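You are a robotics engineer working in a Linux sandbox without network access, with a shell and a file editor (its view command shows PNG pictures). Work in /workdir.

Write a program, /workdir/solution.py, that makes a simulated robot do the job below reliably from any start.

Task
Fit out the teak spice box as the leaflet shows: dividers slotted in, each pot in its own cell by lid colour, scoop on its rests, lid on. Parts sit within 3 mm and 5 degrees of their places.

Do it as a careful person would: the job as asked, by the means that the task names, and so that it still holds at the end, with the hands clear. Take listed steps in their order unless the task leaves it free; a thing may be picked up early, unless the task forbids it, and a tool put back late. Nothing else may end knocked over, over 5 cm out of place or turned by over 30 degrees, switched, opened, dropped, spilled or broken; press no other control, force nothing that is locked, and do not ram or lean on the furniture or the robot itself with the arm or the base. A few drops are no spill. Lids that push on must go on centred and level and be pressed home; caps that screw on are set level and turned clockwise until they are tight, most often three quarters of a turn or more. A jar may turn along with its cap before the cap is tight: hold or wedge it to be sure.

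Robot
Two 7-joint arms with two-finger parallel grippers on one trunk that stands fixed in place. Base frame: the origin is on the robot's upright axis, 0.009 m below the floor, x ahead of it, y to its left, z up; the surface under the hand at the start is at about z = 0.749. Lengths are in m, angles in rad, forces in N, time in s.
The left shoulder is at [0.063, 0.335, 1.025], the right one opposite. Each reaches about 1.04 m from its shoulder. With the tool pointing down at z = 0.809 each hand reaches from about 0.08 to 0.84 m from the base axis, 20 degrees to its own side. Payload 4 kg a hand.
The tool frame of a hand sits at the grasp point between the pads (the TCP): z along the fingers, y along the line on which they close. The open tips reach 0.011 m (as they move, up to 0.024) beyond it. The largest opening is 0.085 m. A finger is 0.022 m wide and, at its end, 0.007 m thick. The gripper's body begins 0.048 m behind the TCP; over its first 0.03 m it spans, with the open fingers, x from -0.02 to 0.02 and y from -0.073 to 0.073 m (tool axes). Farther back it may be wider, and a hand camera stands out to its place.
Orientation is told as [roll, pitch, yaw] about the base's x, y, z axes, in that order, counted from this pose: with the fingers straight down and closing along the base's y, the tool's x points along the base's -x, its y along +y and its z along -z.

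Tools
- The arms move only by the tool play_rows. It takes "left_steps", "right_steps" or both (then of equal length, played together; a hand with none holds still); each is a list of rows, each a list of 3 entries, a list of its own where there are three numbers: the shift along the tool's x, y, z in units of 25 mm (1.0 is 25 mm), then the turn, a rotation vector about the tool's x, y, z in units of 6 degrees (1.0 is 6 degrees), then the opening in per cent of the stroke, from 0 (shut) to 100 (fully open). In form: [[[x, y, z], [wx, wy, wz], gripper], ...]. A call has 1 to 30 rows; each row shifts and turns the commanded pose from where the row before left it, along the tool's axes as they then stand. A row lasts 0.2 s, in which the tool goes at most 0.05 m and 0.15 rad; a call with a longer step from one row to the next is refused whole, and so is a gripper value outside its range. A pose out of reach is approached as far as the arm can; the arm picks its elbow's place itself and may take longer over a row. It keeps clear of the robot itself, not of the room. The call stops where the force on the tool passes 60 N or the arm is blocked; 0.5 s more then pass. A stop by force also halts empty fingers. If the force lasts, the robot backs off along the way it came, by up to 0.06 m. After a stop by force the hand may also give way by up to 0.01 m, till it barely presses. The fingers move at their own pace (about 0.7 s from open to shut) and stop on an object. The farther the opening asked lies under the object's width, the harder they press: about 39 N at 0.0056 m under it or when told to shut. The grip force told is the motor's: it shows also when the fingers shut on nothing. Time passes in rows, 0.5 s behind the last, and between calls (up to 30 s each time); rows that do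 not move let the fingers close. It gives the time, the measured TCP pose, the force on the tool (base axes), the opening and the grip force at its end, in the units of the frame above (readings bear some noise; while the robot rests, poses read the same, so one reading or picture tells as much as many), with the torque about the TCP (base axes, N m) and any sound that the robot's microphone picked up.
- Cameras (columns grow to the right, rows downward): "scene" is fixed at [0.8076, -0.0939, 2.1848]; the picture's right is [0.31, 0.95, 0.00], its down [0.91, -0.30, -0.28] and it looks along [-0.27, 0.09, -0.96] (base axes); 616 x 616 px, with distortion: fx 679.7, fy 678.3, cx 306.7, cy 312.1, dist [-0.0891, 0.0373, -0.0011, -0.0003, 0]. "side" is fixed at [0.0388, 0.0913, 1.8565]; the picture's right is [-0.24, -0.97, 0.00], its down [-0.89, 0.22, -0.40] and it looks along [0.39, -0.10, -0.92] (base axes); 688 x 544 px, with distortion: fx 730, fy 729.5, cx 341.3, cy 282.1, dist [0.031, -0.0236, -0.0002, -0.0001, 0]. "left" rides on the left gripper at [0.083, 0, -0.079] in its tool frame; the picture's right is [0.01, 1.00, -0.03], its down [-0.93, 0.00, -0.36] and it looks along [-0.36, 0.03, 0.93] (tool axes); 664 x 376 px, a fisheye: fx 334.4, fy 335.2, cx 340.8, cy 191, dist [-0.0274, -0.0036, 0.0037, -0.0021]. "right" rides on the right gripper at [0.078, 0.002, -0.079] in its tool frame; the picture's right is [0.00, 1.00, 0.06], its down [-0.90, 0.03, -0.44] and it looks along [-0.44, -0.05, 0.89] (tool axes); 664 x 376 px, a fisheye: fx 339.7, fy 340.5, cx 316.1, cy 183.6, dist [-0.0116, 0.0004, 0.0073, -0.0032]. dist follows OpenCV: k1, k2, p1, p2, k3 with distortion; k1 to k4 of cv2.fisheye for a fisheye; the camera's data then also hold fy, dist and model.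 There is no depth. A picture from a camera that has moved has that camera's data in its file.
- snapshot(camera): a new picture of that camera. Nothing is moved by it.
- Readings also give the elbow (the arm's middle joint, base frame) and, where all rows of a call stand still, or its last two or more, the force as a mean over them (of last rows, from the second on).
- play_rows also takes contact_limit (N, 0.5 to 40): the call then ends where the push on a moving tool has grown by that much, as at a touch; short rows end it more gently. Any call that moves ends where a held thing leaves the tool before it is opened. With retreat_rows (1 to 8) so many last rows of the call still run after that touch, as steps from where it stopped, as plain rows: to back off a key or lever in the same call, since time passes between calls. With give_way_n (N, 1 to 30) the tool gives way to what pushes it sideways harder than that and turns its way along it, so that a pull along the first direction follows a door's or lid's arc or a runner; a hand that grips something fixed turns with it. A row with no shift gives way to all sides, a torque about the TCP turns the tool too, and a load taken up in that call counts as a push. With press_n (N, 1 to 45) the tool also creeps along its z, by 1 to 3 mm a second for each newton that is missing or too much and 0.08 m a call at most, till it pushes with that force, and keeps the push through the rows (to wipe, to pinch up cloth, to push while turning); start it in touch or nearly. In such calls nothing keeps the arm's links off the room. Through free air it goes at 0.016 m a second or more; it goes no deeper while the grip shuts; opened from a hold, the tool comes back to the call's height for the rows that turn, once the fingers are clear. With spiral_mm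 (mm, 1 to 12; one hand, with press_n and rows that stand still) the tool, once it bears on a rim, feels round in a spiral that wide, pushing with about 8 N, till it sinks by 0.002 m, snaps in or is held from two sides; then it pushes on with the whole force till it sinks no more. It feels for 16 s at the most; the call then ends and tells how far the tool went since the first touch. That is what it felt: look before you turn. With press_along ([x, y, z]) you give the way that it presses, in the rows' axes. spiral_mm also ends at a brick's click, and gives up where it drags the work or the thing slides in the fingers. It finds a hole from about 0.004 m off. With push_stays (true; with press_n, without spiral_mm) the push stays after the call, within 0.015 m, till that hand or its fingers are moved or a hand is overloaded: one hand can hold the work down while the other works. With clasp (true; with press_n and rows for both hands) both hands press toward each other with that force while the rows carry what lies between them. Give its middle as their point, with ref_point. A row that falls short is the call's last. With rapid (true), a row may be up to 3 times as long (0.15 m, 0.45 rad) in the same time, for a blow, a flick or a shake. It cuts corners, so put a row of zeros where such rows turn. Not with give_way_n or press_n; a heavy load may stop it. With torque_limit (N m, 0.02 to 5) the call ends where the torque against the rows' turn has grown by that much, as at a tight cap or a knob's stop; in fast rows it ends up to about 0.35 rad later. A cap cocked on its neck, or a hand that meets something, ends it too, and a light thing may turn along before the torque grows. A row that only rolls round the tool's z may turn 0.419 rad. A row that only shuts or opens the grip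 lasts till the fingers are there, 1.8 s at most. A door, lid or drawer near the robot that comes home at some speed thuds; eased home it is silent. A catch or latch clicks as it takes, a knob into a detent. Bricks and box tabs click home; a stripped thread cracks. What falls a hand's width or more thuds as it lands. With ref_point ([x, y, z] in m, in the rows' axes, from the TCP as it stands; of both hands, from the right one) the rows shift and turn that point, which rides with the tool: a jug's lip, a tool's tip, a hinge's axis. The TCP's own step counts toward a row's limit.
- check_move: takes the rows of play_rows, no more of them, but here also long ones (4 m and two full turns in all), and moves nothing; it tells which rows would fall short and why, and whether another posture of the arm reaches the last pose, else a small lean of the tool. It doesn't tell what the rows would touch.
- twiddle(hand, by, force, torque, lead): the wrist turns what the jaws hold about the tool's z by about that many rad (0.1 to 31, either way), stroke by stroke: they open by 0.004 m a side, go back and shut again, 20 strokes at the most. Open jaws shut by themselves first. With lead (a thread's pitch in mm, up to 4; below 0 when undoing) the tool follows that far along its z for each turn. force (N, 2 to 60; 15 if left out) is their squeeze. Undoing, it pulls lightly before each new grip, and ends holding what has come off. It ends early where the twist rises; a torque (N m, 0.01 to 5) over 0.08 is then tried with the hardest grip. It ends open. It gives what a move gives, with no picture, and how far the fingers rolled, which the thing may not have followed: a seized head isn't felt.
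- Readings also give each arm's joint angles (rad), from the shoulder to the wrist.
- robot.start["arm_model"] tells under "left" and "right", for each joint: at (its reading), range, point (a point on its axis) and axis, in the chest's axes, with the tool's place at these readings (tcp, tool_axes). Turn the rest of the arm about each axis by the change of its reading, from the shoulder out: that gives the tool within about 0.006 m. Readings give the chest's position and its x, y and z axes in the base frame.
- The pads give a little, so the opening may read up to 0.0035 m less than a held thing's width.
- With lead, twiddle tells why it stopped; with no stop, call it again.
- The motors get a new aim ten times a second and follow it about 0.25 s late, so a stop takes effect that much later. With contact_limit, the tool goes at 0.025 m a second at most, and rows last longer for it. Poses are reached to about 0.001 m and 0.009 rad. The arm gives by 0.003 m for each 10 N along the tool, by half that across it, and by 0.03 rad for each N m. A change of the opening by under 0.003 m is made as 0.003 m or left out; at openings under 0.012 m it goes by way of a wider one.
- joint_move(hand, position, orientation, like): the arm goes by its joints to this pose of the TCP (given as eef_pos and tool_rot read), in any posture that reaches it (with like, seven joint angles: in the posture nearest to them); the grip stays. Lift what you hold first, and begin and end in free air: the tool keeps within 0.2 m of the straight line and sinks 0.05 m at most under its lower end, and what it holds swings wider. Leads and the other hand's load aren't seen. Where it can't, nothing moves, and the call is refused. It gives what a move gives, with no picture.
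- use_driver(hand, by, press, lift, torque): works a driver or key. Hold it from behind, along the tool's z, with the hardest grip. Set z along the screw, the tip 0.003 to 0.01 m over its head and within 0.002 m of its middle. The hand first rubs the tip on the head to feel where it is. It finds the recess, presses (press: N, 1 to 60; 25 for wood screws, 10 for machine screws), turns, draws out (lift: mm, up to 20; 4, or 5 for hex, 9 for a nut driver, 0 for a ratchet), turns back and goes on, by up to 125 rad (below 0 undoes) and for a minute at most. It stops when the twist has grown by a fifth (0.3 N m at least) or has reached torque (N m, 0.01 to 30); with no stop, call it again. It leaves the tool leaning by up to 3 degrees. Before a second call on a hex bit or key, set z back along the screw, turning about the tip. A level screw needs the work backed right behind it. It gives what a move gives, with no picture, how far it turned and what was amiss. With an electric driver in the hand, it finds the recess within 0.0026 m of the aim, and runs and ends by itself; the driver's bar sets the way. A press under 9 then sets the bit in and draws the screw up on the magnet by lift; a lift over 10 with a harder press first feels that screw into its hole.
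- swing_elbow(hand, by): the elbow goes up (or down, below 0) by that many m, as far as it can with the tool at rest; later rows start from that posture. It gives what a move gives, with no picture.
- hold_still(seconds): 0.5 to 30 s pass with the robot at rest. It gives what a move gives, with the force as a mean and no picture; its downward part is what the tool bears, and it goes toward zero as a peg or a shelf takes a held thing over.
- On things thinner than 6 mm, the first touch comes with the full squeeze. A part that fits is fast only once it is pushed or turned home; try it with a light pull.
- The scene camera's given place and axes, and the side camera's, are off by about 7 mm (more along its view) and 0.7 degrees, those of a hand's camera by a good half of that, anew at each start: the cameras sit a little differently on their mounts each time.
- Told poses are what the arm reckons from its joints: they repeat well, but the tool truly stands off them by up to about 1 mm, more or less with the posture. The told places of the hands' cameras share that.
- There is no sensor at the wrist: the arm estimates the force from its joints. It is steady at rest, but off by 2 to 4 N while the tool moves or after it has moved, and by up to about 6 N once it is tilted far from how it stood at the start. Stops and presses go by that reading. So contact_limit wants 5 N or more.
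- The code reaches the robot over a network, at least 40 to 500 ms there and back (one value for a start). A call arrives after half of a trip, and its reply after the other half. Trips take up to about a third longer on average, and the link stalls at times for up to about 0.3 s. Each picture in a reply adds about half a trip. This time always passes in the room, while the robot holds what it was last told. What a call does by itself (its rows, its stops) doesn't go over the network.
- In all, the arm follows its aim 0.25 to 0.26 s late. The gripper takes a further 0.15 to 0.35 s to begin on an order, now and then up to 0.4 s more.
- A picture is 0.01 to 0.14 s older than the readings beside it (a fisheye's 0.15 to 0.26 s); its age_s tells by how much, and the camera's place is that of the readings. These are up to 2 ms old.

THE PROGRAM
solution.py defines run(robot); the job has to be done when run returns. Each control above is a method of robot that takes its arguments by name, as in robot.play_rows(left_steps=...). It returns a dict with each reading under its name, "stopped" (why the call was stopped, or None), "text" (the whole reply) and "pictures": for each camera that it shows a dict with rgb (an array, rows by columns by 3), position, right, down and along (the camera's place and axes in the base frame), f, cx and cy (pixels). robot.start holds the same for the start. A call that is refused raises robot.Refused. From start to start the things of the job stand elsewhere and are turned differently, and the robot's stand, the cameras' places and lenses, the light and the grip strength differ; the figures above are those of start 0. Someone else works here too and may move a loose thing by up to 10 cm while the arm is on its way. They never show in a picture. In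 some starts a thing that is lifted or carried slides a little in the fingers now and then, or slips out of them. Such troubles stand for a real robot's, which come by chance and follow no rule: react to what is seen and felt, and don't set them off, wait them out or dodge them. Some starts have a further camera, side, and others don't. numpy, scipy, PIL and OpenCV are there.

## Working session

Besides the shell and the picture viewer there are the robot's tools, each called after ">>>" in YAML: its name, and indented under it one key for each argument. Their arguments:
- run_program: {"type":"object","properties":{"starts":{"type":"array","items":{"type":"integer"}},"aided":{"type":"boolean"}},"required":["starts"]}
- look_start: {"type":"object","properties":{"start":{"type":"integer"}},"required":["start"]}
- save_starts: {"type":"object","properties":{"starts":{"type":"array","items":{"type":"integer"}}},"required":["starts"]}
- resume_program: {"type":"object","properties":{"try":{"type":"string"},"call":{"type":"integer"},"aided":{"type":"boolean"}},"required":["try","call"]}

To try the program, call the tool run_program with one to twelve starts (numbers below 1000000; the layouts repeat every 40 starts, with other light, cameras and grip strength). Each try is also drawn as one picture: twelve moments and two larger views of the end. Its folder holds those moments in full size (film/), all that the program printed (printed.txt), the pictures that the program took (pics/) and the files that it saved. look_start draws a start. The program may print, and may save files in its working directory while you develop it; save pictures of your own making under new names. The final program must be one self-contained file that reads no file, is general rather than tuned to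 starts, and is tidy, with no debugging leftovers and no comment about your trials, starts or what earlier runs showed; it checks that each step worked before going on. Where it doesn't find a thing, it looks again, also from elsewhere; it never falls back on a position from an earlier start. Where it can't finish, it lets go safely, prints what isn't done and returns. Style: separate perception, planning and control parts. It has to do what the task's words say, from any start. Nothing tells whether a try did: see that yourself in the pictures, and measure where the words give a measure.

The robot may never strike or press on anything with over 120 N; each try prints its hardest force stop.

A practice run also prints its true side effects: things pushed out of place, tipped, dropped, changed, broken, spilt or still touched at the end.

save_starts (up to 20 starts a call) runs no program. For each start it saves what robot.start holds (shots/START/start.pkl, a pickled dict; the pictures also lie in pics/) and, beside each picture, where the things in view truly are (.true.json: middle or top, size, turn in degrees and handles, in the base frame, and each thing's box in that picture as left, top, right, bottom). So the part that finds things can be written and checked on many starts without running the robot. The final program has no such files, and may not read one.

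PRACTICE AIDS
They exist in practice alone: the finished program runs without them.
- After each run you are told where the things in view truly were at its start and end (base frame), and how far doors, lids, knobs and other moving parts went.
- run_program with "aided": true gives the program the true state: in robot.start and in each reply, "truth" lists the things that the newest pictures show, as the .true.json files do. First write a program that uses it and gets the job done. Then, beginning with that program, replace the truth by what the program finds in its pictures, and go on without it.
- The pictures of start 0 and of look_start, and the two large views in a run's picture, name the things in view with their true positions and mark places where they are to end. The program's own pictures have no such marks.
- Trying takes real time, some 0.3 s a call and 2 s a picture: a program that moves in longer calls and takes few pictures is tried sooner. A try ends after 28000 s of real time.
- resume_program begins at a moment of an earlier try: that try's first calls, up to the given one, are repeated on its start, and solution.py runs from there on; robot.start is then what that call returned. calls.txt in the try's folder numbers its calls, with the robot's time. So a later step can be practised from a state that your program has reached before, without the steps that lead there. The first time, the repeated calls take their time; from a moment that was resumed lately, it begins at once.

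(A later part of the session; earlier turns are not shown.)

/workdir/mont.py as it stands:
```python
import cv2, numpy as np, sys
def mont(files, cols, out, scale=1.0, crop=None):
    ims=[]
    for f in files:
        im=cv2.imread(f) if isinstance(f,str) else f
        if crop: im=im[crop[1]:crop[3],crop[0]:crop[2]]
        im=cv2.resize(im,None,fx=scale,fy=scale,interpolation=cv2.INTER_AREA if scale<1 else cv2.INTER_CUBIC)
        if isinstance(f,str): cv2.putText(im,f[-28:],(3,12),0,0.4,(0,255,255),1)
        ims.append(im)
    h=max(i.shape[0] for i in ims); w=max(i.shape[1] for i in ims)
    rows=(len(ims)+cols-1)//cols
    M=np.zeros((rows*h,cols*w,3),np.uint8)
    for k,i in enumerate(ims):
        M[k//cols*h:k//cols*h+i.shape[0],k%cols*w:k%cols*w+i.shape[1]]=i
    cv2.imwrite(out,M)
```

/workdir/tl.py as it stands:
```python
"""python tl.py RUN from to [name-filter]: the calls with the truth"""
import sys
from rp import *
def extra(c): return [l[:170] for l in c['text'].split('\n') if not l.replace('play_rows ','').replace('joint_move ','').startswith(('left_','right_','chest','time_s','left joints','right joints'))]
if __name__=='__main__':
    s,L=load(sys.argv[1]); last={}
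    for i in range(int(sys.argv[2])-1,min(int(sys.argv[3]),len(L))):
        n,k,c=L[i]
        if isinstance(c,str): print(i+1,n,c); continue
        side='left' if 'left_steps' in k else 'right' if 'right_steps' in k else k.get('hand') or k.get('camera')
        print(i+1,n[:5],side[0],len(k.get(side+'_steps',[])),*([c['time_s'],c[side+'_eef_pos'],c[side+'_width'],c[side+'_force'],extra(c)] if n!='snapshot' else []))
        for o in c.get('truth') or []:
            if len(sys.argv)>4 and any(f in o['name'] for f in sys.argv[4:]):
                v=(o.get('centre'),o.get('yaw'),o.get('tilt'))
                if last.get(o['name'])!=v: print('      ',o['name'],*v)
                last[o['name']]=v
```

>>> run_program:
  starts: [237,238,239,200,201,202,206,219,221,222,226,229]

```text
start 237: the program ran to its end; ended at 1326 s after 308 calls; force stops 0; side effects: none; picture: runs/031_start237/film.png
truly, at the start (base frame, m): teak spice box middle [0.464, 0.02, 0.757], turned -93.0 degrees; short divider middle [0.263, -0.293, 0.758], turned 88.0 degrees; short divider middle [0.301, -0.294, 0.758], turned 88.0 degrees; short divider middle [0.331, -0.305, 0.758], turned 83.0 degrees; long divider middle [0.28, 0.335, 0.758], turned -93.0 degrees; long divider middle [0.317, 0.333, 0.758], turned 87.0 degrees; turmeric pot middle [0.428, 0.363, 0.775], turned -2.0 degrees; pepper pot middle [0.519, 0.38, 0.775], turned -125.0 degrees; chilli pot middle [0.611, 0.363, 0.775], turned 36.0 degrees; salt pot middle [0.449, 0.29, 0.775], turned -117.0 degrees; cardamom pot middle [0.516, 0.272, 0.775], turned -117.0 degrees; urad dal pot middle [0.426, 0.213, 0.775], turned 112.0 degrees; cloves pot middle [0.596, 0.211, 0.775], turned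 115.0 degrees; toor dal pot middle [0.609, 0.427, 0.775], turned 82.0 degrees; cumin pot middle [0.423, 0.43, 0.775], turned 1.0 degrees; hing pot middle [0.514, 0.185, 0.775], turned 110.0 degrees
truly, at the end (base frame, m): teak spice box middle [0.464, 0.02, 0.757], turned -93.0 degrees; short divider middle [0.483, 0.081, 0.76], turned 177.0 degrees; short divider middle [0.48, 0.019, 0.76], turned -3.0 degrees; short divider middle [0.476, -0.044, 0.76], turned -3.0 degrees; long divider middle [0.511, 0.016, 0.76], turned -93.0 degrees; long divider middle [0.283, 0.322, 0.757], turned 88.0 degrees; turmeric pot middle [0.435, 0.355, 0.769], turned 124.0 degrees; pepper pot middle [0.51, 0.38, 0.775], turned -127.0 degrees; chilli pot middle [0.589, 0.362, 0.775], turned 38.0 degrees; salt pot middle [0.442, 0.269, 0.775], turned -74.0 degrees; cardamom pot middle [0.499, 0.269, 0.775], turned -115.0 degrees; urad dal pot middle [0.385, 0.204, 0.775], turned 97.0 degrees; cloves pot middle [0.579, 0.211, 0.775], turned 117.0 degrees; toor dal pot middle [0.584, 0.426, 0.775], turned 83.0 degrees; cumin pot middle [0.389, 0.427, 0.775], turned 4.0 degrees; hing pot middle [0.509, 0.185, 0.775], turned 111.0 degrees
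[151] front long divider: it is no longer where it was
[194] front long divider: there is no way to take it
[208] front long divider: there is no way to take it
[222] front long divider: there is no way to take it
[236] front long divider: there is no way to take it
[250] front long divider: there is no way to take it
[264] front long divider: there is no way to take it
[278] front long divider: there is no way to take it
[292] front long divider: there is no way to take it
[306] the front long divider could not be fitted
[308] not done: front long divider, blue pot, red pot, black pot, yellow pot, orange pot, purple pot, white pot, green pot, grey pot, teal pot, pink pot, brown pot, scoop, lid
[308] real 2180 cpu 791 elbow (0.3889, 153)

start 238: the program ran to its end; ended at 1021 s after 505 calls; force stops 0; side effects: none; picture: runs/031_start238/film.png
truly, at the start (base frame, m): teak spice box middle [0.53, -0.001, 0.755], turned -76.0 degrees; short divider middle [0.361, -0.348, 0.756], turned 95.0 degrees; short divider middle [0.395, -0.354, 0.756], turned 95.0 degrees; short divider middle [0.427, -0.342, 0.756], turned 95.0 degrees; long divider middle [0.309, 0.229, 0.756], turned 114.0 degrees; long divider middle [0.339, 0.242, 0.756], turned 114.0 degrees; turmeric pot middle [0.483, 0.196, 0.77], turned -22.0 degrees; pepper pot middle [0.624, 0.243, 0.77], turned -81.0 degrees; chilli pot middle [0.589, 0.323, 0.77], turned 130.0 degrees; salt pot middle [0.505, 0.278, 0.77], turned -148.0 degrees; cardamom pot middle [0.465, 0.426, 0.77], turned -128.0 degrees; urad dal pot middle [0.536, 0.435, 0.77], turned 19.0 degrees; cloves pot middle [0.471, 0.352, 0.77], turned 26.0 degrees; toor dal pot middle [0.404, 0.315, 0.77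], turned -61.0 degrees; cumin pot middle [0.543, 0.37, 0.77], turned 115.0 degrees; hing pot middle [0.563, 0.212, 0.77], turned 45.0 degrees
truly, at the end (base frame, m): teak spice box middle [0.53, -0.001, 0.755], turned -76.0 degrees; short divider middle [0.558, -0.051, 0.757], turned -166.0 degrees; short divider middle [0.544, 0.002, 0.757], turned -166.0 degrees; short divider middle [0.53, 0.056, 0.757], turned -166.0 degrees; long divider middle [0.517, -0.004, 0.757], turned 104.0 degrees; long divider middle [0.571, 0.009, 0.757], turned 104.0 degrees; turmeric pot middle [0.578, 0.097, 0.772], turned -38.0 degrees; pepper pot middle [0.591, 0.042, 0.772], turned -96.0 degrees; chilli pot middle [0.605, -0.012, 0.772], turned 115.0 degrees; salt pot middle [0.62, -0.066, 0.772], turned -164.0 degrees; cardamom pot middle [0.524, 0.083, 0.772], turned -158.0 degrees; urad dal pot middle [0.538, 0.029, 0.772], turned -12.0 degrees; cloves pot middle [0.55, -0.024, 0.772], turned -5.0 degrees; toor dal pot middle [0.565, -0.08, 0.772], turned -92.0 degrees; cumin pot middle [0.469, 0.069, 0.772], turned 85.0 degrees; hing pot middle [0.484, 0.016, 0.772], turned 28.0 degrees
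[505] the spice box is fitted out
[505] real 1443 cpu 102 elbow (0.3421, 117)

start 239: the program ran to its end; ended at 1032 s after 514 calls; force stops 0; side effects: none; picture: runs/031_start239/film.png
truly, at the start (base frame, m): teak spice box middle [0.582, -0.121, 0.767], turned -93.0 degrees; short divider middle [0.329, -0.427, 0.768], turned 87.0 degrees; short divider middle [0.366, -0.429, 0.768], turned -81.0 degrees; short divider middle [0.403, -0.431, 0.768], turned 87.0 degrees; long divider middle [0.406, 0.235, 0.768], turned 88.0 degrees; long divider middle [0.437, 0.22, 0.768], turned 85.0 degrees; turmeric pot middle [0.542, 0.171, 0.785], turned -90.0 degrees; pepper pot middle [0.626, 0.175, 0.785], turned 70.0 degrees; chilli pot middle [0.607, 0.08, 0.785], turned -44.0 degrees; salt pot middle [0.553, 0.241, 0.785], turned -34.0 degrees; cardamom pot middle [0.725, 0.323, 0.785], turned -138.0 degrees; urad dal pot middle [0.717, 0.16, 0.785], turned 137.0 degrees; cloves pot middle [0.646, 0.334, 0.785], turned -119.0 degrees; toor dal pot middle [0.692, 0.063, 0.785], turned 148.0 degrees; cumin pot middle [0.646, 0.25, 0.785], turned -42.0 degrees; hing pot middle [0.546, 0.105, 0.785], turned 15.0 degrees
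truly, at the end (base frame, m): teak spice box middle [0.582, -0.121, 0.767], turned -93.0 degrees; short divider middle [0.597, -0.122, 0.77], turned 176.0 degrees; short divider middle [0.594, -0.183, 0.77], turned -4.0 degrees; short divider middle [0.601, -0.06, 0.77], turned 176.0 degrees; long divider middle [0.567, -0.119, 0.77], turned 86.0 degrees; long divider middle [0.628, -0.124, 0.77], turned 86.0 degrees; turmeric pot middle [0.665, -0.034, 0.787], turned -108.0 degrees; pepper pot middle [0.661, -0.093, 0.787], turned 51.0 degrees; chilli pot middle [0.657, -0.156, 0.787], turned -47.0 degrees; salt pot middle [0.653, -0.217, 0.787], turned -68.0 degrees; cardamom pot middle [0.603, -0.03, 0.787], turned -156.0 degrees; urad dal pot middle [0.6, -0.092, 0.787], turned 118.0 degrees; cloves pot middle [0.597, -0.152, 0.787], turned -153.0 degrees; toor dal pot middle [0.592, -0.213, 0.787], turned 130.0 degrees; cumin pot middle [0.542, -0.026, 0.787], turned -61.0 degrees; hing pot middle [0.538, -0.087, 0.787], turned -4.0 degrees
[514] the spice box is fitted out
[514] real 1420 cpu 88 elbow (0.318, 40)

start 200: the program ran to its end; ended at 1188 s after 511 calls; force stops 0; side effects: none; picture: runs/031_start200/film.png
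truly, at the start (base frame, m): teak spice box middle [0.531, -0.031, 0.769], turned -95.0 degrees; short divider middle [0.251, -0.312, 0.77], turned 85.0 degrees; short divider middle [0.285, -0.314, 0.77], turned 85.0 degrees; short divider middle [0.319, -0.317, 0.77], turned 85.0 degrees; long divider middle [0.321, 0.327, 0.77], turned 82.0 degrees; long divider middle [0.354, 0.322, 0.77], turned 82.0 degrees; turmeric pot middle [0.446, 0.342, 0.785], turned 122.0 degrees; pepper pot middle [0.647, 0.415, 0.785], turned -149.0 degrees; chilli pot middle [0.619, 0.188, 0.785], turned -31.0 degrees; salt pot middle [0.622, 0.311, 0.785], turned 18.0 degrees; cardamom pot middle [0.503, 0.2, 0.785], turned 91.0 degrees; urad dal pot middle [0.603, 0.251, 0.785], turned -117.0 degrees; cloves pot middle [0.556, 0.318, 0.785], turned -110.0 degrees; toor dal pot middle [0.453, 0.28, 0.785], turned 22.0 degrees; cumin pot middle [0.546, 0.416, 0.785], turned 54.0 degrees; hing pot middle [0.471, 0.434, 0.785], turned -11.0 degrees
truly, at the end (base frame, m): teak spice box middle [0.531, -0.031, 0.769], turned -95.0 degrees; short divider middle [0.546, -0.033, 0.772], turned 175.0 degrees; short divider middle [0.541, -0.089, 0.772], turned -5.0 degrees; short divider middle [0.55, 0.023, 0.772], turned -5.0 degrees; long divider middle [0.518, -0.031, 0.772], turned 85.0 degrees; long divider middle [0.574, -0.036, 0.772], turned 85.0 degrees; turmeric pot middle [0.608, 0.047, 0.787], turned 102.0 degrees; pepper pot middle [0.604, -0.01, 0.787], turned 178.0 degrees; chilli pot middle [0.6, -0.065, 0.787], turned -50.0 degrees; salt pot middle [0.596, -0.122, 0.787], turned -1.0 degrees; cardamom pot middle [0.552, 0.051, 0.787], turned 71.0 degrees; urad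 dal pot middle [0.548, -0.005, 0.787], turned -135.0 degrees; cloves pot middle [0.545, -0.061, 0.787], turned -129.0 degrees; toor dal pot middle [0.54, -0.117, 0.787], turned -13.0 degrees; cumin pot middle [0.496, 0.057, 0.787], turned 18.0 degrees; hing pot middle [0.492, 0.0, 0.787], turned -45.0 degrees
[511] the spice box is fitted out
[511] real 1570 cpu 126 elbow (0.34, 44)

start 201: the program ran to its end; ended at 1216 s after 539 calls; force stops 0; side effects: none; picture: runs/031_start201/film.png
truly, at the start (base frame, m): teak spice box middle [0.672, -0.076, 0.772], turned -91.0 degrees; short divider middle [0.441, -0.419, 0.773], turned 91.0 degrees; short divider middle [0.478, -0.418, 0.773], turned 91.0 degrees; short divider middle [0.515, -0.417, 0.773], turned 91.0 degrees; long divider middle [0.473, 0.239, 0.773], turned 90.0 degrees; long divider middle [0.51, 0.239, 0.773], turned 90.0 degrees; turmeric pot middle [0.616, 0.295, 0.79], turned 164.0 degrees; pepper pot middle [0.616, 0.376, 0.79], turned -90.0 degrees; chilli pot middle [0.7, 0.373, 0.79], turned -101.0 degrees; salt pot middle [0.716, 0.187, 0.79], turned 141.0 degrees; cardamom pot middle [0.789, 0.271, 0.79], turned 151.0 degrees; urad dal pot middle [0.61, 0.121, 0.79], turned -169.0 degrees; cloves pot middle [0.695, 0.107, 0.79], turned -27.0 degrees; toor dal pot middle [0.772, 0.346, 0.79], turned -33.0 degrees; cumin pot middle [0.624, 0.204, 0.79], turned 107.0 degrees; hing pot middle [0.785, 0.2, 0.79], turned -61.0 degrees
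truly, at the end (base frame, m): teak spice box middle [0.672, -0.076, 0.772], turned -91.0 degrees; short divider middle [0.687, -0.139, 0.775], turned 179.0 degrees; short divider middle [0.688, -0.077, 0.775], turned 179.0 degrees; short divider middle [0.69, -0.015, 0.775], turned -1.0 degrees; long divider middle [0.72, -0.077, 0.775], turned 89.0 degrees; long divider middle [0.657, -0.077, 0.775], turned 89.0 degrees; turmeric pot middle [0.752, 0.013, 0.792], turned 147.0 degrees; pepper pot middle [0.751, -0.047, 0.792], turned -154.0 degrees; chilli pot middle [0.75, -0.109, 0.792], turned -149.0 degrees; salt pot middle [0.748, -0.17, 0.792], turned 124.0 degrees; cardamom pot middle [0.691, 0.014, 0.792], turned 137.0 degrees; urad dal pot middle [0.689, -0.046, 0.792], turned -170.0 degrees; cloves pot middle [0.688, -0.108, 0.792], turned -42.0 degrees; toor dal pot middle [0.686, -0.17, 0.792], turned -64.0 degrees; cumin pot middle [0.629, 0.017, 0.792], turned 91.0 degrees; hing pot middle [0.627, -0.046, 0.792], turned -77.0 degrees
[539] the spice box is fitted out
[539] real 1665 cpu 92 elbow (0.316, 165)

start 202: the program ran to its end; ended at 1436 s after 529 calls; force stops 0; side effects: none; picture: runs/031_start202/film.png
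truly, at the start (base frame, m): teak spice box middle [0.456, -0.001, 0.768], turned -93.0 degrees; short divider middle [0.238, -0.314, 0.769], turned 88.0 degrees; short divider middle [0.28, -0.3, 0.769], turned 94.0 degrees; short divider middle [0.313, -0.317, 0.769], turned -92.0 degrees; long divider middle [0.272, 0.313, 0.769], turned 87.0 degrees; long divider middle [0.309, 0.311, 0.769], turned 87.0 degrees; turmeric pot middle [0.593, 0.175, 0.786], turned 101.0 degrees; pepper pot middle [0.497, 0.426, 0.786], turned -123.0 degrees; chilli pot middle [0.511, 0.286, 0.786], turned -109.0 degrees; salt pot middle [0.409, 0.255, 0.786], turned 145.0 degrees; cardamom pot middle [0.574, 0.266, 0.786], turned -91.0 degrees; urad dal pot middle [0.499, 0.17, 0.786], turned 110.0 degrees; cloves pot middle [0.499, 0.351, 0.786], turned -127.0 degrees; toor dal pot middle [0.576, 0.354, 0.786], turned -156.0 degrees; cumin pot middle [0.587, 0.422, 0.786], turned -93.0 degrees; hing pot middle [0.427, 0.479, 0.782], turned 32.0 degrees
truly, at the end (base frame, m): teak spice box middle [0.456, -0.001, 0.768], turned -93.0 degrees; short divider middle [0.472, -0.002, 0.771], turned -3.0 degrees; short divider middle [0.469, -0.063, 0.771], turned -3.0 degrees; short divider middle [0.475, 0.061, 0.771], turned 177.0 degrees; long divider middle [0.441, 0.001, 0.771], turned 87.0 degrees; long divider middle [0.502, -0.003, 0.771], turned 87.0 degrees; turmeric pot middle [0.538, 0.088, 0.788], turned 83.0 degrees; pepper pot middle [0.535, 0.026, 0.788], turned -156.0 degrees; chilli pot middle [0.533, -0.036, 0.788], turned -126.0 degrees; salt pot middle [0.53, -0.099, 0.788], turned 127.0 degrees; cardamom pot middle [0.476, 0.093, 0.788], turned -108.0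 degrees; urad dal pot middle [0.473, 0.03, 0.788], turned 108.0 degrees; cloves pot middle [0.47, -0.033, 0.788], turned -159.0 degrees; toor dal pot middle [0.468, -0.095, 0.788], turned 171.0 degrees; cumin pot middle [0.413, 0.096, 0.788], turned -127.0 degrees; hing pot middle [0.411, 0.034, 0.788], turned 75.0 degrees
[202] red pot: it is not between the fingers
[529] the spice box is fitted out
[529] real 1902 cpu 198 elbow (0.3831, 414)

start 206: the program ran to its end; ended at 1724 s after 608 calls; force stops 0; side effects: none; picture: runs/031_start206/film.png
truly, at the start (base frame, m): teak spice box middle [0.578, 0.024, 0.76], turned -94.0 degrees; short divider middle [0.396, -0.277, 0.761], turned 92.0 degrees; short divider middle [0.438, -0.263, 0.761], turned -86.0 degrees; short divider middle [0.46, -0.274, 0.761], turned 92.0 degrees; long divider middle [0.382, 0.307, 0.761], turned 94.0 degrees; long divider middle [0.414, 0.309, 0.761], turned 94.0 degrees; turmeric pot middle [0.533, 0.22, 0.776], turned 144.0 degrees; pepper pot middle [0.675, 0.473, 0.773], turned 29.0 degrees; chilli pot middle [0.662, 0.233, 0.776], turned 116.0 degrees; salt pot middle [0.591, 0.334, 0.776], turned -16.0 degrees; cardamom pot middle [0.642, 0.363, 0.776], turned 61.0 degrees; urad dal pot middle [0.579, 0.277, 0.776], turned 44.0 degrees; cloves pot middle [0.514, 0.298, 0.776], turned -120.0 degrees; toor dal pot middle [0.515, 0.36, 0.776], turned -91.0 degrees; cumin pot middle [0.595, 0.204, 0.776], turned 136.0 degrees; hing pot middle [0.513, 0.448, 0.776], turned -31.0 degrees
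truly, at the end (base frame, m): teak spice box middle [0.578, 0.024, 0.76], turned -94.0 degrees; short divider middle [0.589, -0.031, 0.763], turned -4.0 degrees; short divider middle [0.593, 0.022, 0.763], turned 176.0 degrees; short divider middle [0.597, 0.076, 0.763], turned -4.0 degrees; long divider middle [0.62, 0.021, 0.763], turned 86.0 degrees; long divider middle [0.566, 0.024, 0.763], turned 86.0 degrees; turmeric pot middle [0.653, 0.099, 0.777], turned 141.0 degrees; pepper pot middle [0.648, 0.046, 0.777], turned -28.0 degrees; chilli pot middle [0.646, -0.008, 0.777], turned 113.0 degrees; salt pot middle [0.64, -0.061, 0.777], turned 10.0 degrees; cardamom pot middle [0.599, 0.103, 0.777], turned 43.0 degrees; urad dal pot middle [0.595, 0.048, 0.777], turned 25.0 degrees; cloves pot middle [0.591, -0.004, 0.777], turned -140.0 degrees; toor dal pot middle [0.587, -0.057, 0.777], turned -129.0 degrees; cumin pot middle [0.545, 0.107, 0.777], turned 115.0 degrees; hing pot middle [0.54, 0.052, 0.777], turned -64.0 degrees
[221] black pot: it is no longer where it was
[245] black pot: it is no longer where it was
[265] black pot: it is no longer where it was
[476] black pot: it is no longer where it was
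[496] black pot: it is no longer where it was
[608] the spice box is fitted out
[608] real 2240 cpu 289 elbow (0.4091, 517)

start 219: the program ran to its end; ended at 1073 s after 493 calls; force stops 0; side effects: none; picture: runs/031_start219/film.png
truly, at the start (base frame, m): teak spice box middle [0.486, -0.053, 0.753], turned -90.0 degrees; short divider middle [0.252, -0.329, 0.754], turned 83.0 degrees; short divider middle [0.28, -0.35, 0.755], turned 88.0 degrees; short divider middle [0.32, -0.338, 0.754], turned 83.0 degrees; long divider middle [0.318, 0.257, 0.754], turned 90.0 degrees; long divider middle [0.337, 0.257, 0.754], turned 89.0 degrees; turmeric pot middle [0.45, 0.356, 0.77], turned 16.0 degrees; pepper pot middle [0.595, 0.302, 0.77], turned 88.0 degrees; chilli pot middle [0.578, 0.137, 0.77], turned -57.0 degrees; salt pot middle [0.467, 0.281, 0.77], turned -2.0 degrees; cardamom pot middle [0.517, 0.156, 0.77], turned 84.0 degrees; urad dal pot middle [0.591, 0.236, 0.77], turned -144.0 degrees; cloves pot middle [0.532, 0.219, 0.77], turned 155.0 degrees; toor dal pot middle [0.539, 0.358, 0.77], turned 7.0 degrees; cumin pot middle [0.605, 0.37, 0.77], turned -63.0 degrees; hing pot middle [0.448, 0.211, 0.77], turned 93.0 degrees
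truly, at the end (base frame, m): teak spice box middle [0.486, -0.053, 0.753], turned -90.0 degrees; short divider middle [0.501, -0.053, 0.756], turned -180.0 degrees; short divider middle [0.501, -0.11, 0.756], turned -180.0 degrees; short divider middle [0.5, 0.003, 0.756], turned 0.0 degrees; long divider middle [0.473, -0.054, 0.756], turned 90.0 degrees; long divider middle [0.529, -0.053, 0.756], turned 90.0 degrees; turmeric pot middle [0.557, 0.031, 0.771], turned -13.0 degrees; pepper pot middle [0.558, -0.025, 0.771], turned 74.0 degrees; chilli pot middle [0.558, -0.082, 0.771], turned -71.0 degrees; salt pot middle [0.558, -0.138, 0.771], turned -32.0 degrees; cardamom pot middle [0.5, 0.032, 0.771], turned 84.0 degrees; urad dal pot middle [0.5, -0.025, 0.771], turned -174.0 degrees; cloves pot middle [0.5, -0.081, 0.771], turned 140.0 degrees; toor dal pot middle [0.501, -0.138, 0.771], turned -23.0 degrees; cumin pot middle [0.445, 0.032, 0.771], turned -93.0 degrees; hing pot middle [0.444, -0.025, 0.771], turned 79.0 degrees
[493] the spice box is fitted out
[493] real 1545 cpu 157 elbow (0.334, 40)

start 221: the program ran to its end; ended at 1544 s after 634 calls; force stops 0; side effects: none; picture: runs/031_start221/film.png
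truly, at the start (base frame, m): teak spice box middle [0.454, -0.118, 0.772], turned -88.0 degrees; short divider middle [0.232, -0.415, 0.773], turned -99.0 degrees; short divider middle [0.269, -0.421, 0.773], turned 81.0 degrees; short divider middle [0.295, -0.413, 0.773], turned 81.0 degrees; long divider middle [0.292, 0.217, 0.773], turned 85.0 degrees; long divider middle [0.328, 0.205, 0.773], turned 85.0 degrees; turmeric pot middle [0.54, 0.312, 0.789], turned 17.0 degrees; pepper pot middle [0.517, 0.172, 0.789], turned -172.0 degrees; chilli pot middle [0.426, 0.18, 0.789], turned 37.0 degrees; salt pot middle [0.504, 0.093, 0.789], turned -40.0 degrees; cardamom pot middle [0.581, 0.237, 0.789], turned -33.0 degrees; urad dal pot middle [0.584, 0.151, 0.789], turned -80.0 degrees; cloves pot middle [0.476, 0.312, 0.789], turned 126.0 degrees; toor dal pot middle [0.426, 0.101, 0.789], turned 38.0 degrees; cumin pot middle [0.581, 0.07, 0.789], turned 44.0 degrees; hing pot middle [0.617, 0.318, 0.789], turned 172.0 degrees
truly, at the end (base frame, m): teak spice box middle [0.454, -0.118, 0.772], turned -88.0 degrees; short divider middle [0.471, -0.178, 0.775], turned 2.0 degrees; short divider middle [0.469, -0.118, 0.775], turned -178.0 degrees; short divider middle [0.467, -0.057, 0.775], turned -178.0 degrees; long divider middle [0.44, -0.118, 0.775], turned 92.0 degrees; long divider middle [0.5, -0.117, 0.775], turned 92.0 degrees; turmeric pot middle [0.527, -0.025, 0.791], turned -10.0 degrees; pepper pot middle [0.529, -0.087, 0.791], turned 178.0 degrees; chilli pot middle [0.532, -0.146, 0.791], turned 32.0 degrees; salt pot middle [0.534, -0.207, 0.791], turned -51.0 degrees; cardamom pot middle [0.466, -0.027, 0.791], turned -58.0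 degrees; urad dal pot middle [0.469, -0.089, 0.791], turned -90.0 degrees; cloves pot middle [0.471, -0.149, 0.791], turned 102.0 degrees; toor dal pot middle [0.473, -0.21, 0.791], turned 32.0 degrees; cumin pot middle [0.404, -0.029, 0.791], turned 35.0 degrees; hing pot middle [0.407, -0.091, 0.791], turned 132.0 degrees
[196] red pot: it is no longer where it was
[398] teal pot: it is not between the fingers
[634] the spice box is fitted out
[634] real 2163 cpu 234 elbow (0.32, 40)

start 222: the program ran to its end; ended at 1116 s after 509 calls; force stops 0; side effects: none; picture: runs/031_start222/film.png
truly, at the start (base frame, m): teak spice box middle [0.53, 0.017, 0.754], turned -93.0 degrees; short divider middle [0.335, -0.333, 0.755], turned 93.0 degrees; short divider middle [0.373, -0.337, 0.755], turned 98.0 degrees; short divider middle [0.4, -0.33, 0.755], turned 93.0 degrees; long divider middle [0.354, 0.316, 0.755], turned 87.0 degrees; long divider middle [0.387, 0.315, 0.755], turned 87.0 degrees; turmeric pot middle [0.624, 0.185, 0.769], turned 83.0 degrees; pepper pot middle [0.473, 0.336, 0.769], turned -143.0 degrees; chilli pot middle [0.622, 0.336, 0.769], turned -101.0 degrees; salt pot middle [0.618, 0.26, 0.769], turned 52.0 degrees; cardamom pot middle [0.543, 0.197, 0.769], turned 168.0 degrees; urad dal pot middle [0.498, 0.284, 0.769], turned -108.0 degrees; cloves pot middle [0.457, 0.208, 0.769], turned -123.0 degrees; toor dal pot middle [0.631, 0.395, 0.769], turned -80.0 degrees; cumin pot middle [0.561, 0.414, 0.769], turned 92.0 degrees; hing pot middle [0.467, 0.475, 0.762], turned -79.0 degrees
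truly, at the end (base frame, m): teak spice box middle [0.53, 0.017, 0.754], turned -93.0 degrees; short divider middle [0.541, -0.039, 0.757], turned 177.0 degrees; short divider middle [0.544, 0.015, 0.757], turned 177.0 degrees; short divider middle [0.547, 0.07, 0.757], turned 177.0 degrees; long divider middle [0.517, 0.017, 0.757], turned 87.0 degrees; long divider middle [0.572, 0.014, 0.757], turned 87.0 degrees; turmeric pot middle [0.604, 0.094, 0.771], turned 65.0 degrees; pepper pot middle [0.6, 0.039, 0.771], turned -161.0 degrees; chilli pot middle [0.597, -0.015, 0.771], turned -152.0 degrees; salt pot middle [0.595, -0.07, 0.771], turned 35.0 degrees; cardamom pot middle [0.549, 0.096, 0.771], turned 150.0 degrees; urad dal pot middle [0.546, 0.042, 0.771], turned -127.0 degrees; cloves pot middle [0.543, -0.011, 0.771], turned -142.0 degrees; toor dal pot middle [0.539, -0.065, 0.771], turned -113.0 degrees; cumin pot middle [0.495, 0.1, 0.771], turned 59.0 degrees; hing pot middle [0.492, 0.045, 0.771], turned -112.0 degrees
[509] the spice box is fitted out
[509] real 1505 cpu 99 elbow (0.3621, 120)

start 226: the program ran to its end; ended at 1215 s after 517 calls; force stops 0; side effects: none; picture: runs/031_start226/film.png
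truly, at the start (base frame, m): teak spice box middle [0.718, -0.062, 0.755], turned -77.0 degrees; short divider middle [0.486, -0.367, 0.756], turned 85.0 degrees; short divider middle [0.508, -0.375, 0.756], turned 84.0 degrees; short divider middle [0.54, -0.378, 0.756], turned 84.0 degrees; long divider middle [0.543, 0.241, 0.756], turned 89.0 degrees; long divider middle [0.575, 0.24, 0.756], turned 89.0 degrees; turmeric pot middle [0.75, 0.331, 0.771], turned -16.0 degrees; pepper pot middle [0.681, 0.21, 0.771], turned -50.0 degrees; chilli pot middle [0.685, 0.27, 0.771], turned -55.0 degrees; salt pot middle [0.668, 0.142, 0.771], turned 26.0 degrees; cardamom pot middle [0.818, 0.198, 0.771], turned -173.0 degrees; urad dal pot middle [0.755, 0.142, 0.771], turned 81.0 degrees; cloves pot middle [0.679, 0.33, 0.771], turned -73.0 degrees; toor dal pot middle [0.826, 0.323, 0.771], turned 83.0 degrees; cumin pot middle [0.742, 0.261, 0.771], turned 140.0 degrees; hing pot middle [0.813, 0.14, 0.771], turned -144.0 degrees
truly, at the end (base frame, m): teak spice box middle [0.718, -0.062, 0.755], turned -77.0 degrees; short divider middle [0.744, -0.111, 0.758], turned 13.0 degrees; short divider middle [0.732, -0.059, 0.758], turned 13.0 degrees; short divider middle [0.719, -0.007, 0.758], turned 13.0 degrees; long divider middle [0.705, -0.065, 0.758], turned -77.0 degrees; long divider middle [0.758, -0.053, 0.758], turned -77.0 degrees; turmeric pot middle [0.765, 0.032, 0.772], turned -30.0 degrees; pepper pot middle [0.778, -0.02, 0.772], turned -67.0 degrees; chilli pot middle [0.79, -0.072, 0.772], turned -87.0 degrees; salt pot middle [0.802, -0.125, 0.772], turned 9.0 degrees; cardamom pot middle [0.713, 0.02, 0.772], turned -174.0 degrees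; urad dal pot middle [0.726, -0.032, 0.772], turned 79.0 degrees; cloves pot middle [0.737, -0.084, 0.772], turned -106.0 degrees; toor dal pot middle [0.75, -0.138, 0.772], turned 50.0 degrees; cumin pot middle [0.661, 0.007, 0.772], turned 123.0 degrees; hing pot middle [0.673, -0.046, 0.772], turned -160.0 degrees
[517] the spice box is fitted out
[517] real 1746 cpu 115 elbow (0.3171, 446)

start 229: the program ran to its end; ended at 1048 s after 508 calls; force stops 0; side effects: none; picture: runs/031_start229/film.png
truly, at the start (base frame, m): teak spice box middle [0.717, -0.034, 0.752], turned -82.0 degrees; short divider middle [0.466, -0.342, 0.753], turned 91.0 degrees; short divider middle [0.494, -0.343, 0.753], turned 86.0 degrees; short divider middle [0.532, -0.34, 0.753], turned 91.0 degrees; long divider middle [0.511, 0.296, 0.753], turned 84.0 degrees; long divider middle [0.539, 0.304, 0.753], turned -92.0 degrees; turmeric pot middle [0.708, 0.18, 0.767], turned 132.0 degrees; pepper pot middle [0.794, 0.401, 0.767], turned 25.0 degrees; chilli pot middle [0.639, 0.35, 0.767], turned -120.0 degrees; salt pot middle [0.634, 0.408, 0.767], turned -157.0 degrees; cardamom pot middle [0.784, 0.189, 0.767], turned 91.0 degrees; urad dal pot middle [0.643, 0.284, 0.767], turned 20.0 degrees; cloves pot middle [0.702, 0.397, 0.767], turned 157.0 degrees; toor dal pot middle [0.637, 0.217, 0.767], turned -81.0 degrees; cumin pot middle [0.724, 0.335, 0.767], turned -66.0 degrees; hing pot middle [0.781, 0.349, 0.767], turned 16.0 degrees
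truly, at the end (base frame, m): teak spice box middle [0.717, -0.034, 0.752], turned -82.0 degrees; short divider middle [0.731, -0.031, 0.755], turned 8.0 degrees; short divider middle [0.739, -0.086, 0.755], turned 8.0 degrees; short divider middle [0.723, 0.023, 0.755], turned 8.0 degrees; long divider middle [0.759, -0.028, 0.755], turned -82.0 degrees; long divider middle [0.704, -0.035, 0.755], turned 98.0 degrees; turmeric pot middle [0.774, 0.057, 0.769], turned 125.0 degrees; pepper pot middle [0.782, 0.004, 0.769], turned -28.0 degrees; chilli pot middle [0.79, -0.051, 0.769], turned -157.0 degrees; salt pot middle [0.797, -0.106, 0.769], turned 121.0 degrees; cardamom pot middle [0.719, 0.05, 0.769], turned 84.0 degrees; urad dal pot middle [0.728, -0.004, 0.769], turned 13.0 degrees; cloves pot middle [0.736, -0.059, 0.769], turned 119.0 degrees; toor dal pot middle [0.743, -0.113, 0.769], turned -104.0 degrees; cumin pot middle [0.666, 0.042, 0.769], turned -88.0 degrees; hing pot middle [0.673, -0.011, 0.769], turned -6.0 degrees
[508] the spice box is fitted out
[508] real 1473 cpu 113 elbow (0.3421, 40)
```

View /workdir/runs/031_start237/film.png

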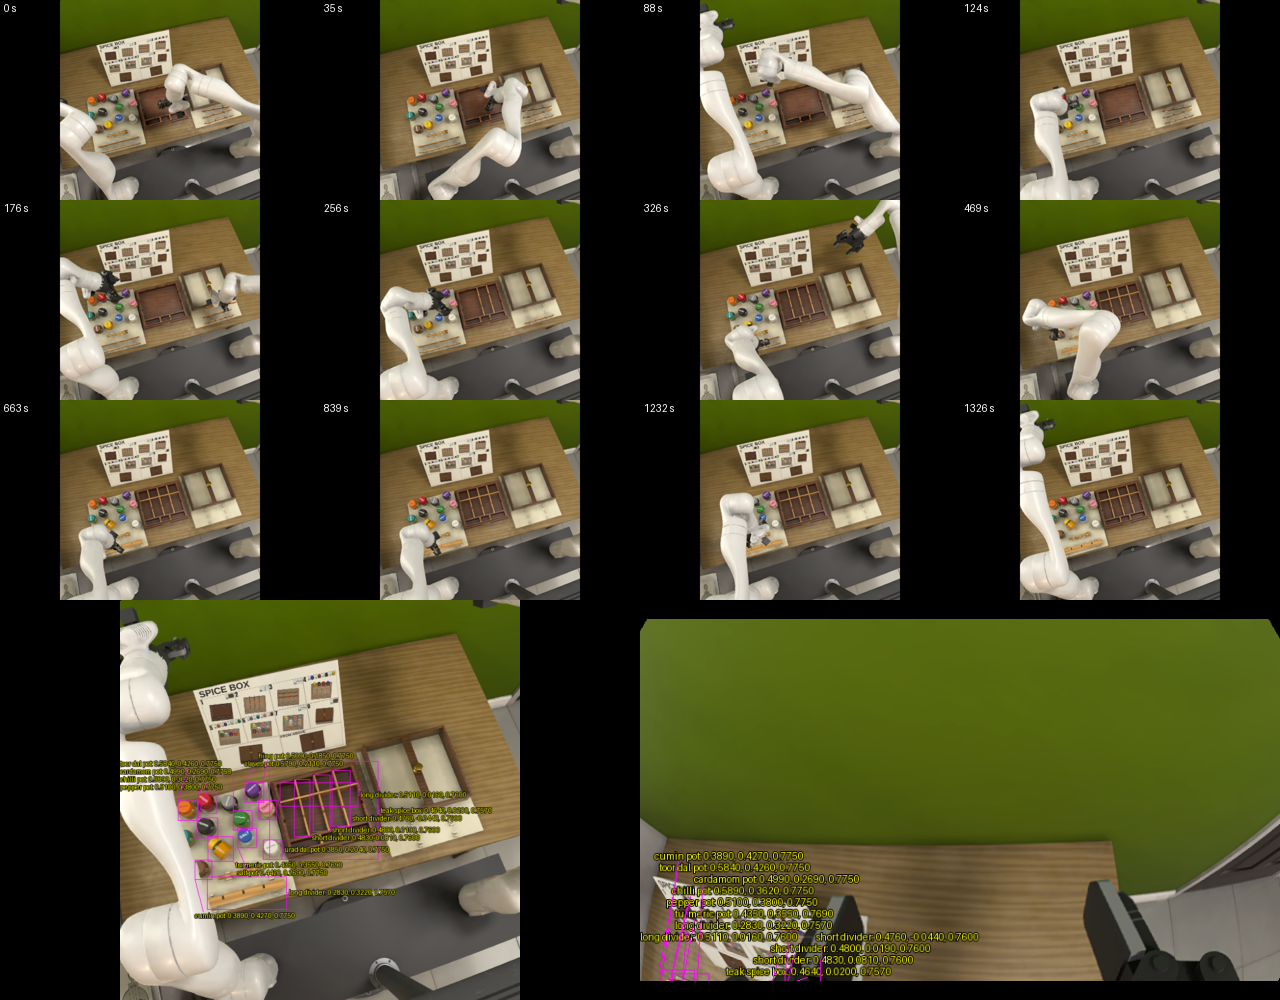

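```bash
cd /workdir && ./nv.sh 031/237 120 210 "track .* True" | cut -c1-220 | head -90; cat nv.sh; cat rp.py | head -60
```

```text
[122 315s] RESULT left short divider [ 0.65 0.29 1.02 -0.12 0.14 0.05]
[122 315s] ===== back long divider
[125 326s] take cost 1.10: left cost 0.34 gap 9.0 yaw -273 tilt 21 hold [ 0. -18.11 37.5 ] -> left cost 0.10 gap 6.0 yaw -273 tilt 0 hold [ 0. -18.11 37.5 ] 
[129 339s] width 8.3 of 5.3 err [ 3.83 0.23 0.41 0.1 -1.38 0.13] force [3.4, -1.3, -0.7]
[131 343s] SHORT left [-0.8 -0.2 2.35 -0.04 1.44 0.05] [0.28 0.32 0.86] [ 0.63 0.47 0.78 2.17 -0.3 1.02 1.99]
[135 349s] fit box sup 0.80 0.78/91 0.80/100 moved [-0.03 0.18 0.34 -0.01 -0.01 -0.04]
[135 349s] fit long divider sup 0.47 0.64/27 0.32/39 moved [-0.04 -0.66 0.52 -0.3 0.37 -0.15]
[135 349s] fit long divider sup 0.56 0.72/26 0.41/40 moved [ 0.2 -1.46 2.19 -4.42 0.27 -0.33]
[135 349s] fit long divider sup 0.70 0.77/28 0.61/46 moved [ -0.34 -4.04 -3.16 -10.87 0.8 0.02]
[138 352s] fit box sup 0.80 0.78/71 0.80/88 moved [ 0.05 -0.15 -0.04 -0.01 -0.03 -0.06]
[138 352s] fit long divider sup 0.63 0.63/28 0.59/37 moved [-0.03 0.74 -0.3 -0.06 -0.11 -0.07]
[138 352s] fit long divider sup 0.63 0.63/28 0.59/38 moved [-0. 0.89 -0.56 -0.15 -0.18 -0.06]
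[138 352s] fit long divider sup 0.63 0.63/28 0.59/38 moved [-0. 0.92 -0.58 -0.15 -0.17 -0.06]
[143 360s] fit box sup 0.81 0.75/53 0.82/93 moved [-0.01 0.19 0.02 0.01 -0. 0.01]
[143 360s] fit long divider sup 0.78 0.77/20 0.68/20 moved [ 0.22 0.39 0.28 0. -0.12 0.02]
[143 360s] fit long divider sup 0.77 0.78/21 0.66/21 moved [ 0.25 0.85 0.43 0.09 -0.14 0.01]
[143 360s] fit long divider sup 0.77 0.76/19 0.67/19 moved [ 0.28 1.68 0.41 0.06 -0.14 0.02]
[143 360s] inserted [-0.14 -0.19 0.48 -0.18 0.06 -0.04] force [-1.6, 0.8, 5.6] width 5.1
[148 366s] RESULT back long divider [ 0.66 1.18 -1.01 -0.07 -0.57 -0.14]
[148 366s] ===== front long divider
[151 377s] track False long divider sup 0.35 0.35/78 moved [0. 0. 0. 0. 0. 0.]
[151 377s] PRINT front long divider: it is no longer where it was
[151 377s] lose long divider 
[151 377s] survey [0.32 0.33 0.76] cpu 65
[166 412s] track white False pot sup 0.30 0.30/98 0.28/62 0.31/99 0.28/99 moved [0. 0. 0. 0. 0. 0.]
[166 412s] lose pot white
[166 412s] track teal False pot sup 0.31 0.27/55 0.25/97 0.00/0 0.37/98 moved [0. 0. 0. 0. 0. 0.]
[166 412s] lose pot teal
[166 412s] track blue False pot sup 0.38 0.32/97 0.42/96 0.37/96 0.37/97 moved [0. 0. 0. 0. 0. 0.]
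[166 412s] lose pot blue
[166 412s] track brown False pot sup 0.33 0.33/96 0.32/94 0.31/97 0.30/96 moved [0. 0. 0. 0. 0. 0.]
[166 412s] lose pot brown
[166 412s] track green False pot sup 0.37 0.40/99 0.40/51 0.36/98 0.30/88 moved [0. 0. 0. 0. 0. 0.]
[166 412s] lose pot green
[166 412s] track False scoop sup 0.40 0.41/61 0.42/62 0.38/62 0.34/60 moved [0. 0. 0. 0. 0. 0.]
[166 412s] lose scoop 
[166 412s] lead pot 0.78 [384.5 204.5 774.8] lean 0.6 x [ 1. -0. -0.] z [ 0. -0.01 1. ]
[166 412s] lead pot 0.78 [388.5 426.4 774.6] lean 0.6 x [ 0.49 -0.87 0. ] z [-0.01 -0. 1. ]
[166 412s] lead pot 0.75 [495.2 451.4 773.9] lean 0.1 x [-0.99 -0.16 -0. ] z [-0. 0. 1.]
[166 412s] lead pot 0.74 [442.2 269.3 774.1] lean 1.1 x [1. 0. 0.] z [-0. -0.02 1. ]
[166 412s] lead pot 0.74 [499. 268.8 773.7] lean 0.7 x [ 0.51 -0.86 -0.01] z [-0. -0.01 1. ]
[166 412s] inspect [0.38 0.2 0.77] pot
[172 450s] colours grey yellow purple black red orange pink white teal blue brown green 27
[172 450s] add pot 0.74 [384.7 205. 774.8] lean 1.3 x [0.77 0.64 0.02] z [-0. -0.02 1. ] white [240.46 224.9 220.97]
[172 450s] colours grey yellow purple black red orange pink white blue teal brown green 27
[172 450s] add pot 0.71 [442. 268.7 774.5] lean 1.4 x [1. 0. 0.] z [-0. 0.02 1. ] blue [ 65.16 100.02 158.26]
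[172 450s] colours grey yellow purple black red orange pink white blue green teal brown 27
[172 450s] add pot 0.68 [498.4 269.1 774.3] lean 0.7 x [ 1. 0. -0.01] z [ 0.01 -0. 1. ] green [ 72.78 126.71 61.84]
[172 450s] inspect [0.39 0.43 0.77] pot
[180 485s] track yellow False pot sup 0.36 0.34/96 0.33/96 0.43/67 moved [0. 0. 0. 0. 0. 0.]
[180 485s] lose pot yellow
[180 485s] colours grey purple black red orange pink white blue green brown teal yellow 27
[180 485s] add pot 0.74 [388.6 426.4 774.7] lean 0.7 x [ 1. -0. 0.01] z [-0.01 -0. 1. ] brown [119.05 82.9 69.59]
[180 485s] colours grey purple black red orange pink white blue green brown teal yellow 27
[180 485s] add pot 0.74 [494.9 451.2 774.8] lean 0.5 x [ 1. 0. -0.01] z [ 0.01 -0.01 1. ] teal [ 80.63 140.67 129. ]
[180 485s] colours grey purple black red orange pink white blue green brown teal yellow 27
[180 485s] add pot 0.63 [434.9 354.9 769.1] lean 89.8 x [-0. 0.01 -1. ] z [0.83 0.56 0. ] yellow [239.22 180.54 58.78]
[180 485s] lead long divider 0.77 [282.1 321.7 755.8] lean 90.6 x [-0.01 -0. 1. ] z [-1. 0.03 -0.01]
[180 485s] inspect [0.28 0.32 0.76] long divider
[187 534s] add long divider 0.77 [282.3 321.7 756.3] lean 89.7 x [ 0.01 -0. 1. ] z [-1. 0.03 0.01] None
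[187 534s] lead scoop 0.77 [347.1 320.5 757. ] lean 56.1 x [ 0.56 -0.02 -0.83] z [ 0.83 -0.03 0.56]
[187 534s] inspect [0.35 0.32 0.76] scoop
[194 583s] add scoop 0.67 [346.9 320.3 758.3] lean 56.3 x [ 0.55 -0.01 -0.83] z [ 0.83 -0.04 0.55] None
[194 583s] RESULT front long divider None
[194 583s] ===== front long divider
[194 583s] PRINT front long divider: there is no way to take it
[194 583s] lose long divider 
[194 583s] survey [0.28 0.32 0.76] cpu 216
[202 630s] lead long divider 0.78 [281.9 321.5 755.9] lean 91.2 x [-0.02 -0. 1. ] z [-1. 0.03 -0.02]
[202 630s] inspect [0.28 0.32 0.76] long divider
[208 673s] add long divider 0.77 [282.3 321.6 756.9] lean 90.2 x [-0. -0. 1.] z [-1. 0.03 -0. ] None
[208 673s] RESULT front long divider None
[208 673s] ===== front long divider
[208 673s] PRINT front long divider: there is no way to take it
[208 673s] lose long divider 
[208 673s] survey [0.28 0.32 0.76] cpu 297
#!/bin/bash
# nv.sh RUN from to [exclude-regex]
grep -vE "${4:-   fit|track [a-z]* True|colours}" runs/${1/\//_start}/notes.txt | awk -F'[][ ]' -v a=$2 -v b=$3 '$2>=a && $2<=b' | sed 's/the commanded pose.*\[(/[(/; s/np.float64//; s/the force on the tool changed by as much as was asked/contact/; s/   */ /g' | cut -c1-190
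import os,sys,pickle,glob,types
os.environ.setdefault('OMP_NUM_THREADS','1'); os.environ.setdefault('OPENBLAS_NUM_THREADS','1')
import numpy as np, cv2
from mont import mont
def rundir(r): return r if os.path.isdir(r) else glob.glob('/workdir/runs/*'+r.replace('/','_start'))[0]
def load(r): return pickle.load(open(rundir(r)+'/log.pkl','rb'))
class End(BaseException): pass
class Fake:
    class Refused(Exception): pass
    def __init__(s,r,until=10**9): s.start,s.log=load(r); s.i=0; s.until=until
    def __getattr__(s,name):
        def call(**kw):
            if s.i>=min(len(s.log),s.until): raise End('end')
            n,k,c=s.log[s.i]; s.i+=1
            if n!=name or set(k)!=set(kw) or k.get('camera')!=kw.get('camera'): raise End(f'diverged at {s.i}: {name} vs {n}')
            if isinstance(c,str): raise s.Refused(c)
            return {**c,'pictures':{k:{**p,'rgb':cv2.imdecode(p['rgb'],1)} for k,p in c['pictures'].items()}}
        return call
def module(src):
    M=types.ModuleType('sol'); sys.modules['sol']=M; exec(compile(open(src).read(),src,'exec'),M.__dict__); M._print=lambda *a:None; return M
def replay(r,until=10**9,src=None,hook=None):
    M=module(src or rundir(r)+'/solution.py'); M._STATE.update(replay=1,keep=1)
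    init=M.Job.__init__
    def keep(self,robot): init(self,robot); M.job=self
    M.Job.__init__=keep
    if hook: hook(M)
    try: M.run(Fake(r,until))
    except End as e:
        if str(e)!='end': print(e)
    return M
def draw(M,view,things,others=(),z=2,col=(0,255,0),crop=None):
    im=cv2.resize(view.rgb[...,::-1].astype(np.uint8),None,fx=z,fy=z,interpolation=cv2.INTER_CUBIC); pts=[]
    for t in things:
        P,E=M.visible_edges(t,view,M.solids_of(o for o in {*things,*others} if o is not t))
        A,B=[((view.pixels(P+g*E)*z+(z-1)/2)*16).astype(int) for g in(.5,-.5)]; pts+=list(A/16)
        for a,b in zip(A,B): cv2.line(im,tuple(map(int,a)),tuple(map(int,b)),col,1,cv2.LINE_AA,4)
    if crop:
        c=(np.min(pts,0)+np.max(pts,0))/2 if pts else view.pixels(things[0].middle)*z
        im=cv2.getRectSubPix(im,crop,tuple(map(float,np.round(c))))
    return im
def show(M,sel,out='v/a.png',z=3,crop=(640,480),cols=None):
    ims=[]
    for n,kind in sel:
        n,t,V,O,s=[f for f in M._FITS if f[0]==n and kind in f[1].shape.kind][-1]
        for v in V:
            im=draw(M,v,[t],O,z,crop=crop); cv2.putText(im,f'{n} {v.camera}',(3,12),0,.45,(0,255,255)); ims.append(im)
    mont(ims,cols or 2,out)
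```

```bash
cd /workdir && python tl.py 031/237 123 134 | cut -c1-260; cat pv.py | head -30; python pv.py 031/237:125 031/237:127 031/237:128 031/237:129 031/237:130 031/237:131; grep -n "HOLDERS" -A6 src/b_shapes.py
```

```text
123 play_ r 19 322.4 [0.5999, -0.2434, 1.0543] 0.0851 [1.4, 1.9, 0.6] []
124 play_ l 14 325.9 [0.2746, 0.3217, 0.8966] 0.0848 [0.0, -1.5, 0.6] []
125 snaps l 0
126 play_ l 21 332.1 [0.2941, 0.3157, 0.8522] 0.0237 [-0.8, -0.5, 0.0] []
127 play_ l 5 333.8 [0.2938, 0.3165, 0.8127] 0.0237 [-0.9, -0.9, -0.2] []
128 play_ l 13 337.0 [0.2815, 0.3169, 0.7802] 0.0237 [-0.3, -0.2, -0.2] []
129 play_ l 2 338.6 [0.285, 0.3169, 0.7806] 0.0083 [3.4, -1.3, -0.7] []
130 play_ l 8 340.9 [0.2839, 0.3174, 0.7902] 0.008 [1.9, -2.5, -7.5] []
131 play_ l 7 343.0 [0.2831, 0.3172, 0.8641] 0.0051 [0.1, -0.1, -0.6] []
132 play_ l 20 347.7 [0.5115, 0.0004, 0.8631] 0.0051 [-0.3, -1.5, 0.0] []
133 play_ l 5 349.4 [0.5098, -0.0, 0.8285] 0.0051 [-0.1, -1.8, 0.2] []
134 snaps r 0
"""python pv.py RUN:call[:x,y,zoom] ...: logged pictures"""
import sys
from rp import *
ims=[];C={}
for a in sys.argv[1:]:
    r,n,*w=a.split(':'); L=C.get(r) or C.setdefault(r,load(r)[1])
    for cam,p in L[int(n)-1][2]['pictures'].items():
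        im=cv2.imdecode(p['rgb'],1)[...,::-1].copy()
        if w:
            x,y,z=map(float,w[0].split(',')); im=cv2.warpAffine(im,np.array([[z,0,332-z*x],[0,z,188-z*y]]),(664,376),flags=cv2.INTER_CUBIC)
        cv2.putText(im,f'{r} {n} {cam}',(3,12),0,.45,(0,255,255)); ims.append(im)
mont(ims,2,'v/a.png')
159:HOLDERS = {shape: Solids(block((-half, half), (sign * along - 6, sign * along + 6), heights) for sign in SIGNS)
160-           for shape, half, along, heights in ((SCOOP, 12, 30, (-15, 2)), (LONG, 7, 83, (0, 13)),
161-                                               (SHORT, 7, 62, (0, 13)))}
162-KIT = {LID: 1, POT: 12, LONG: 2, SHORT: 3, SCOOP: 1}
163-
164-LIGHT_WOOD = (195, 152, 98)     # dividers and scoop
165-LID_COLOURS = {"black": (68, 66, 66), "blue": (68, 108, 185), "brown": (132, 90, 64), "green": (65, 135, 68),
```

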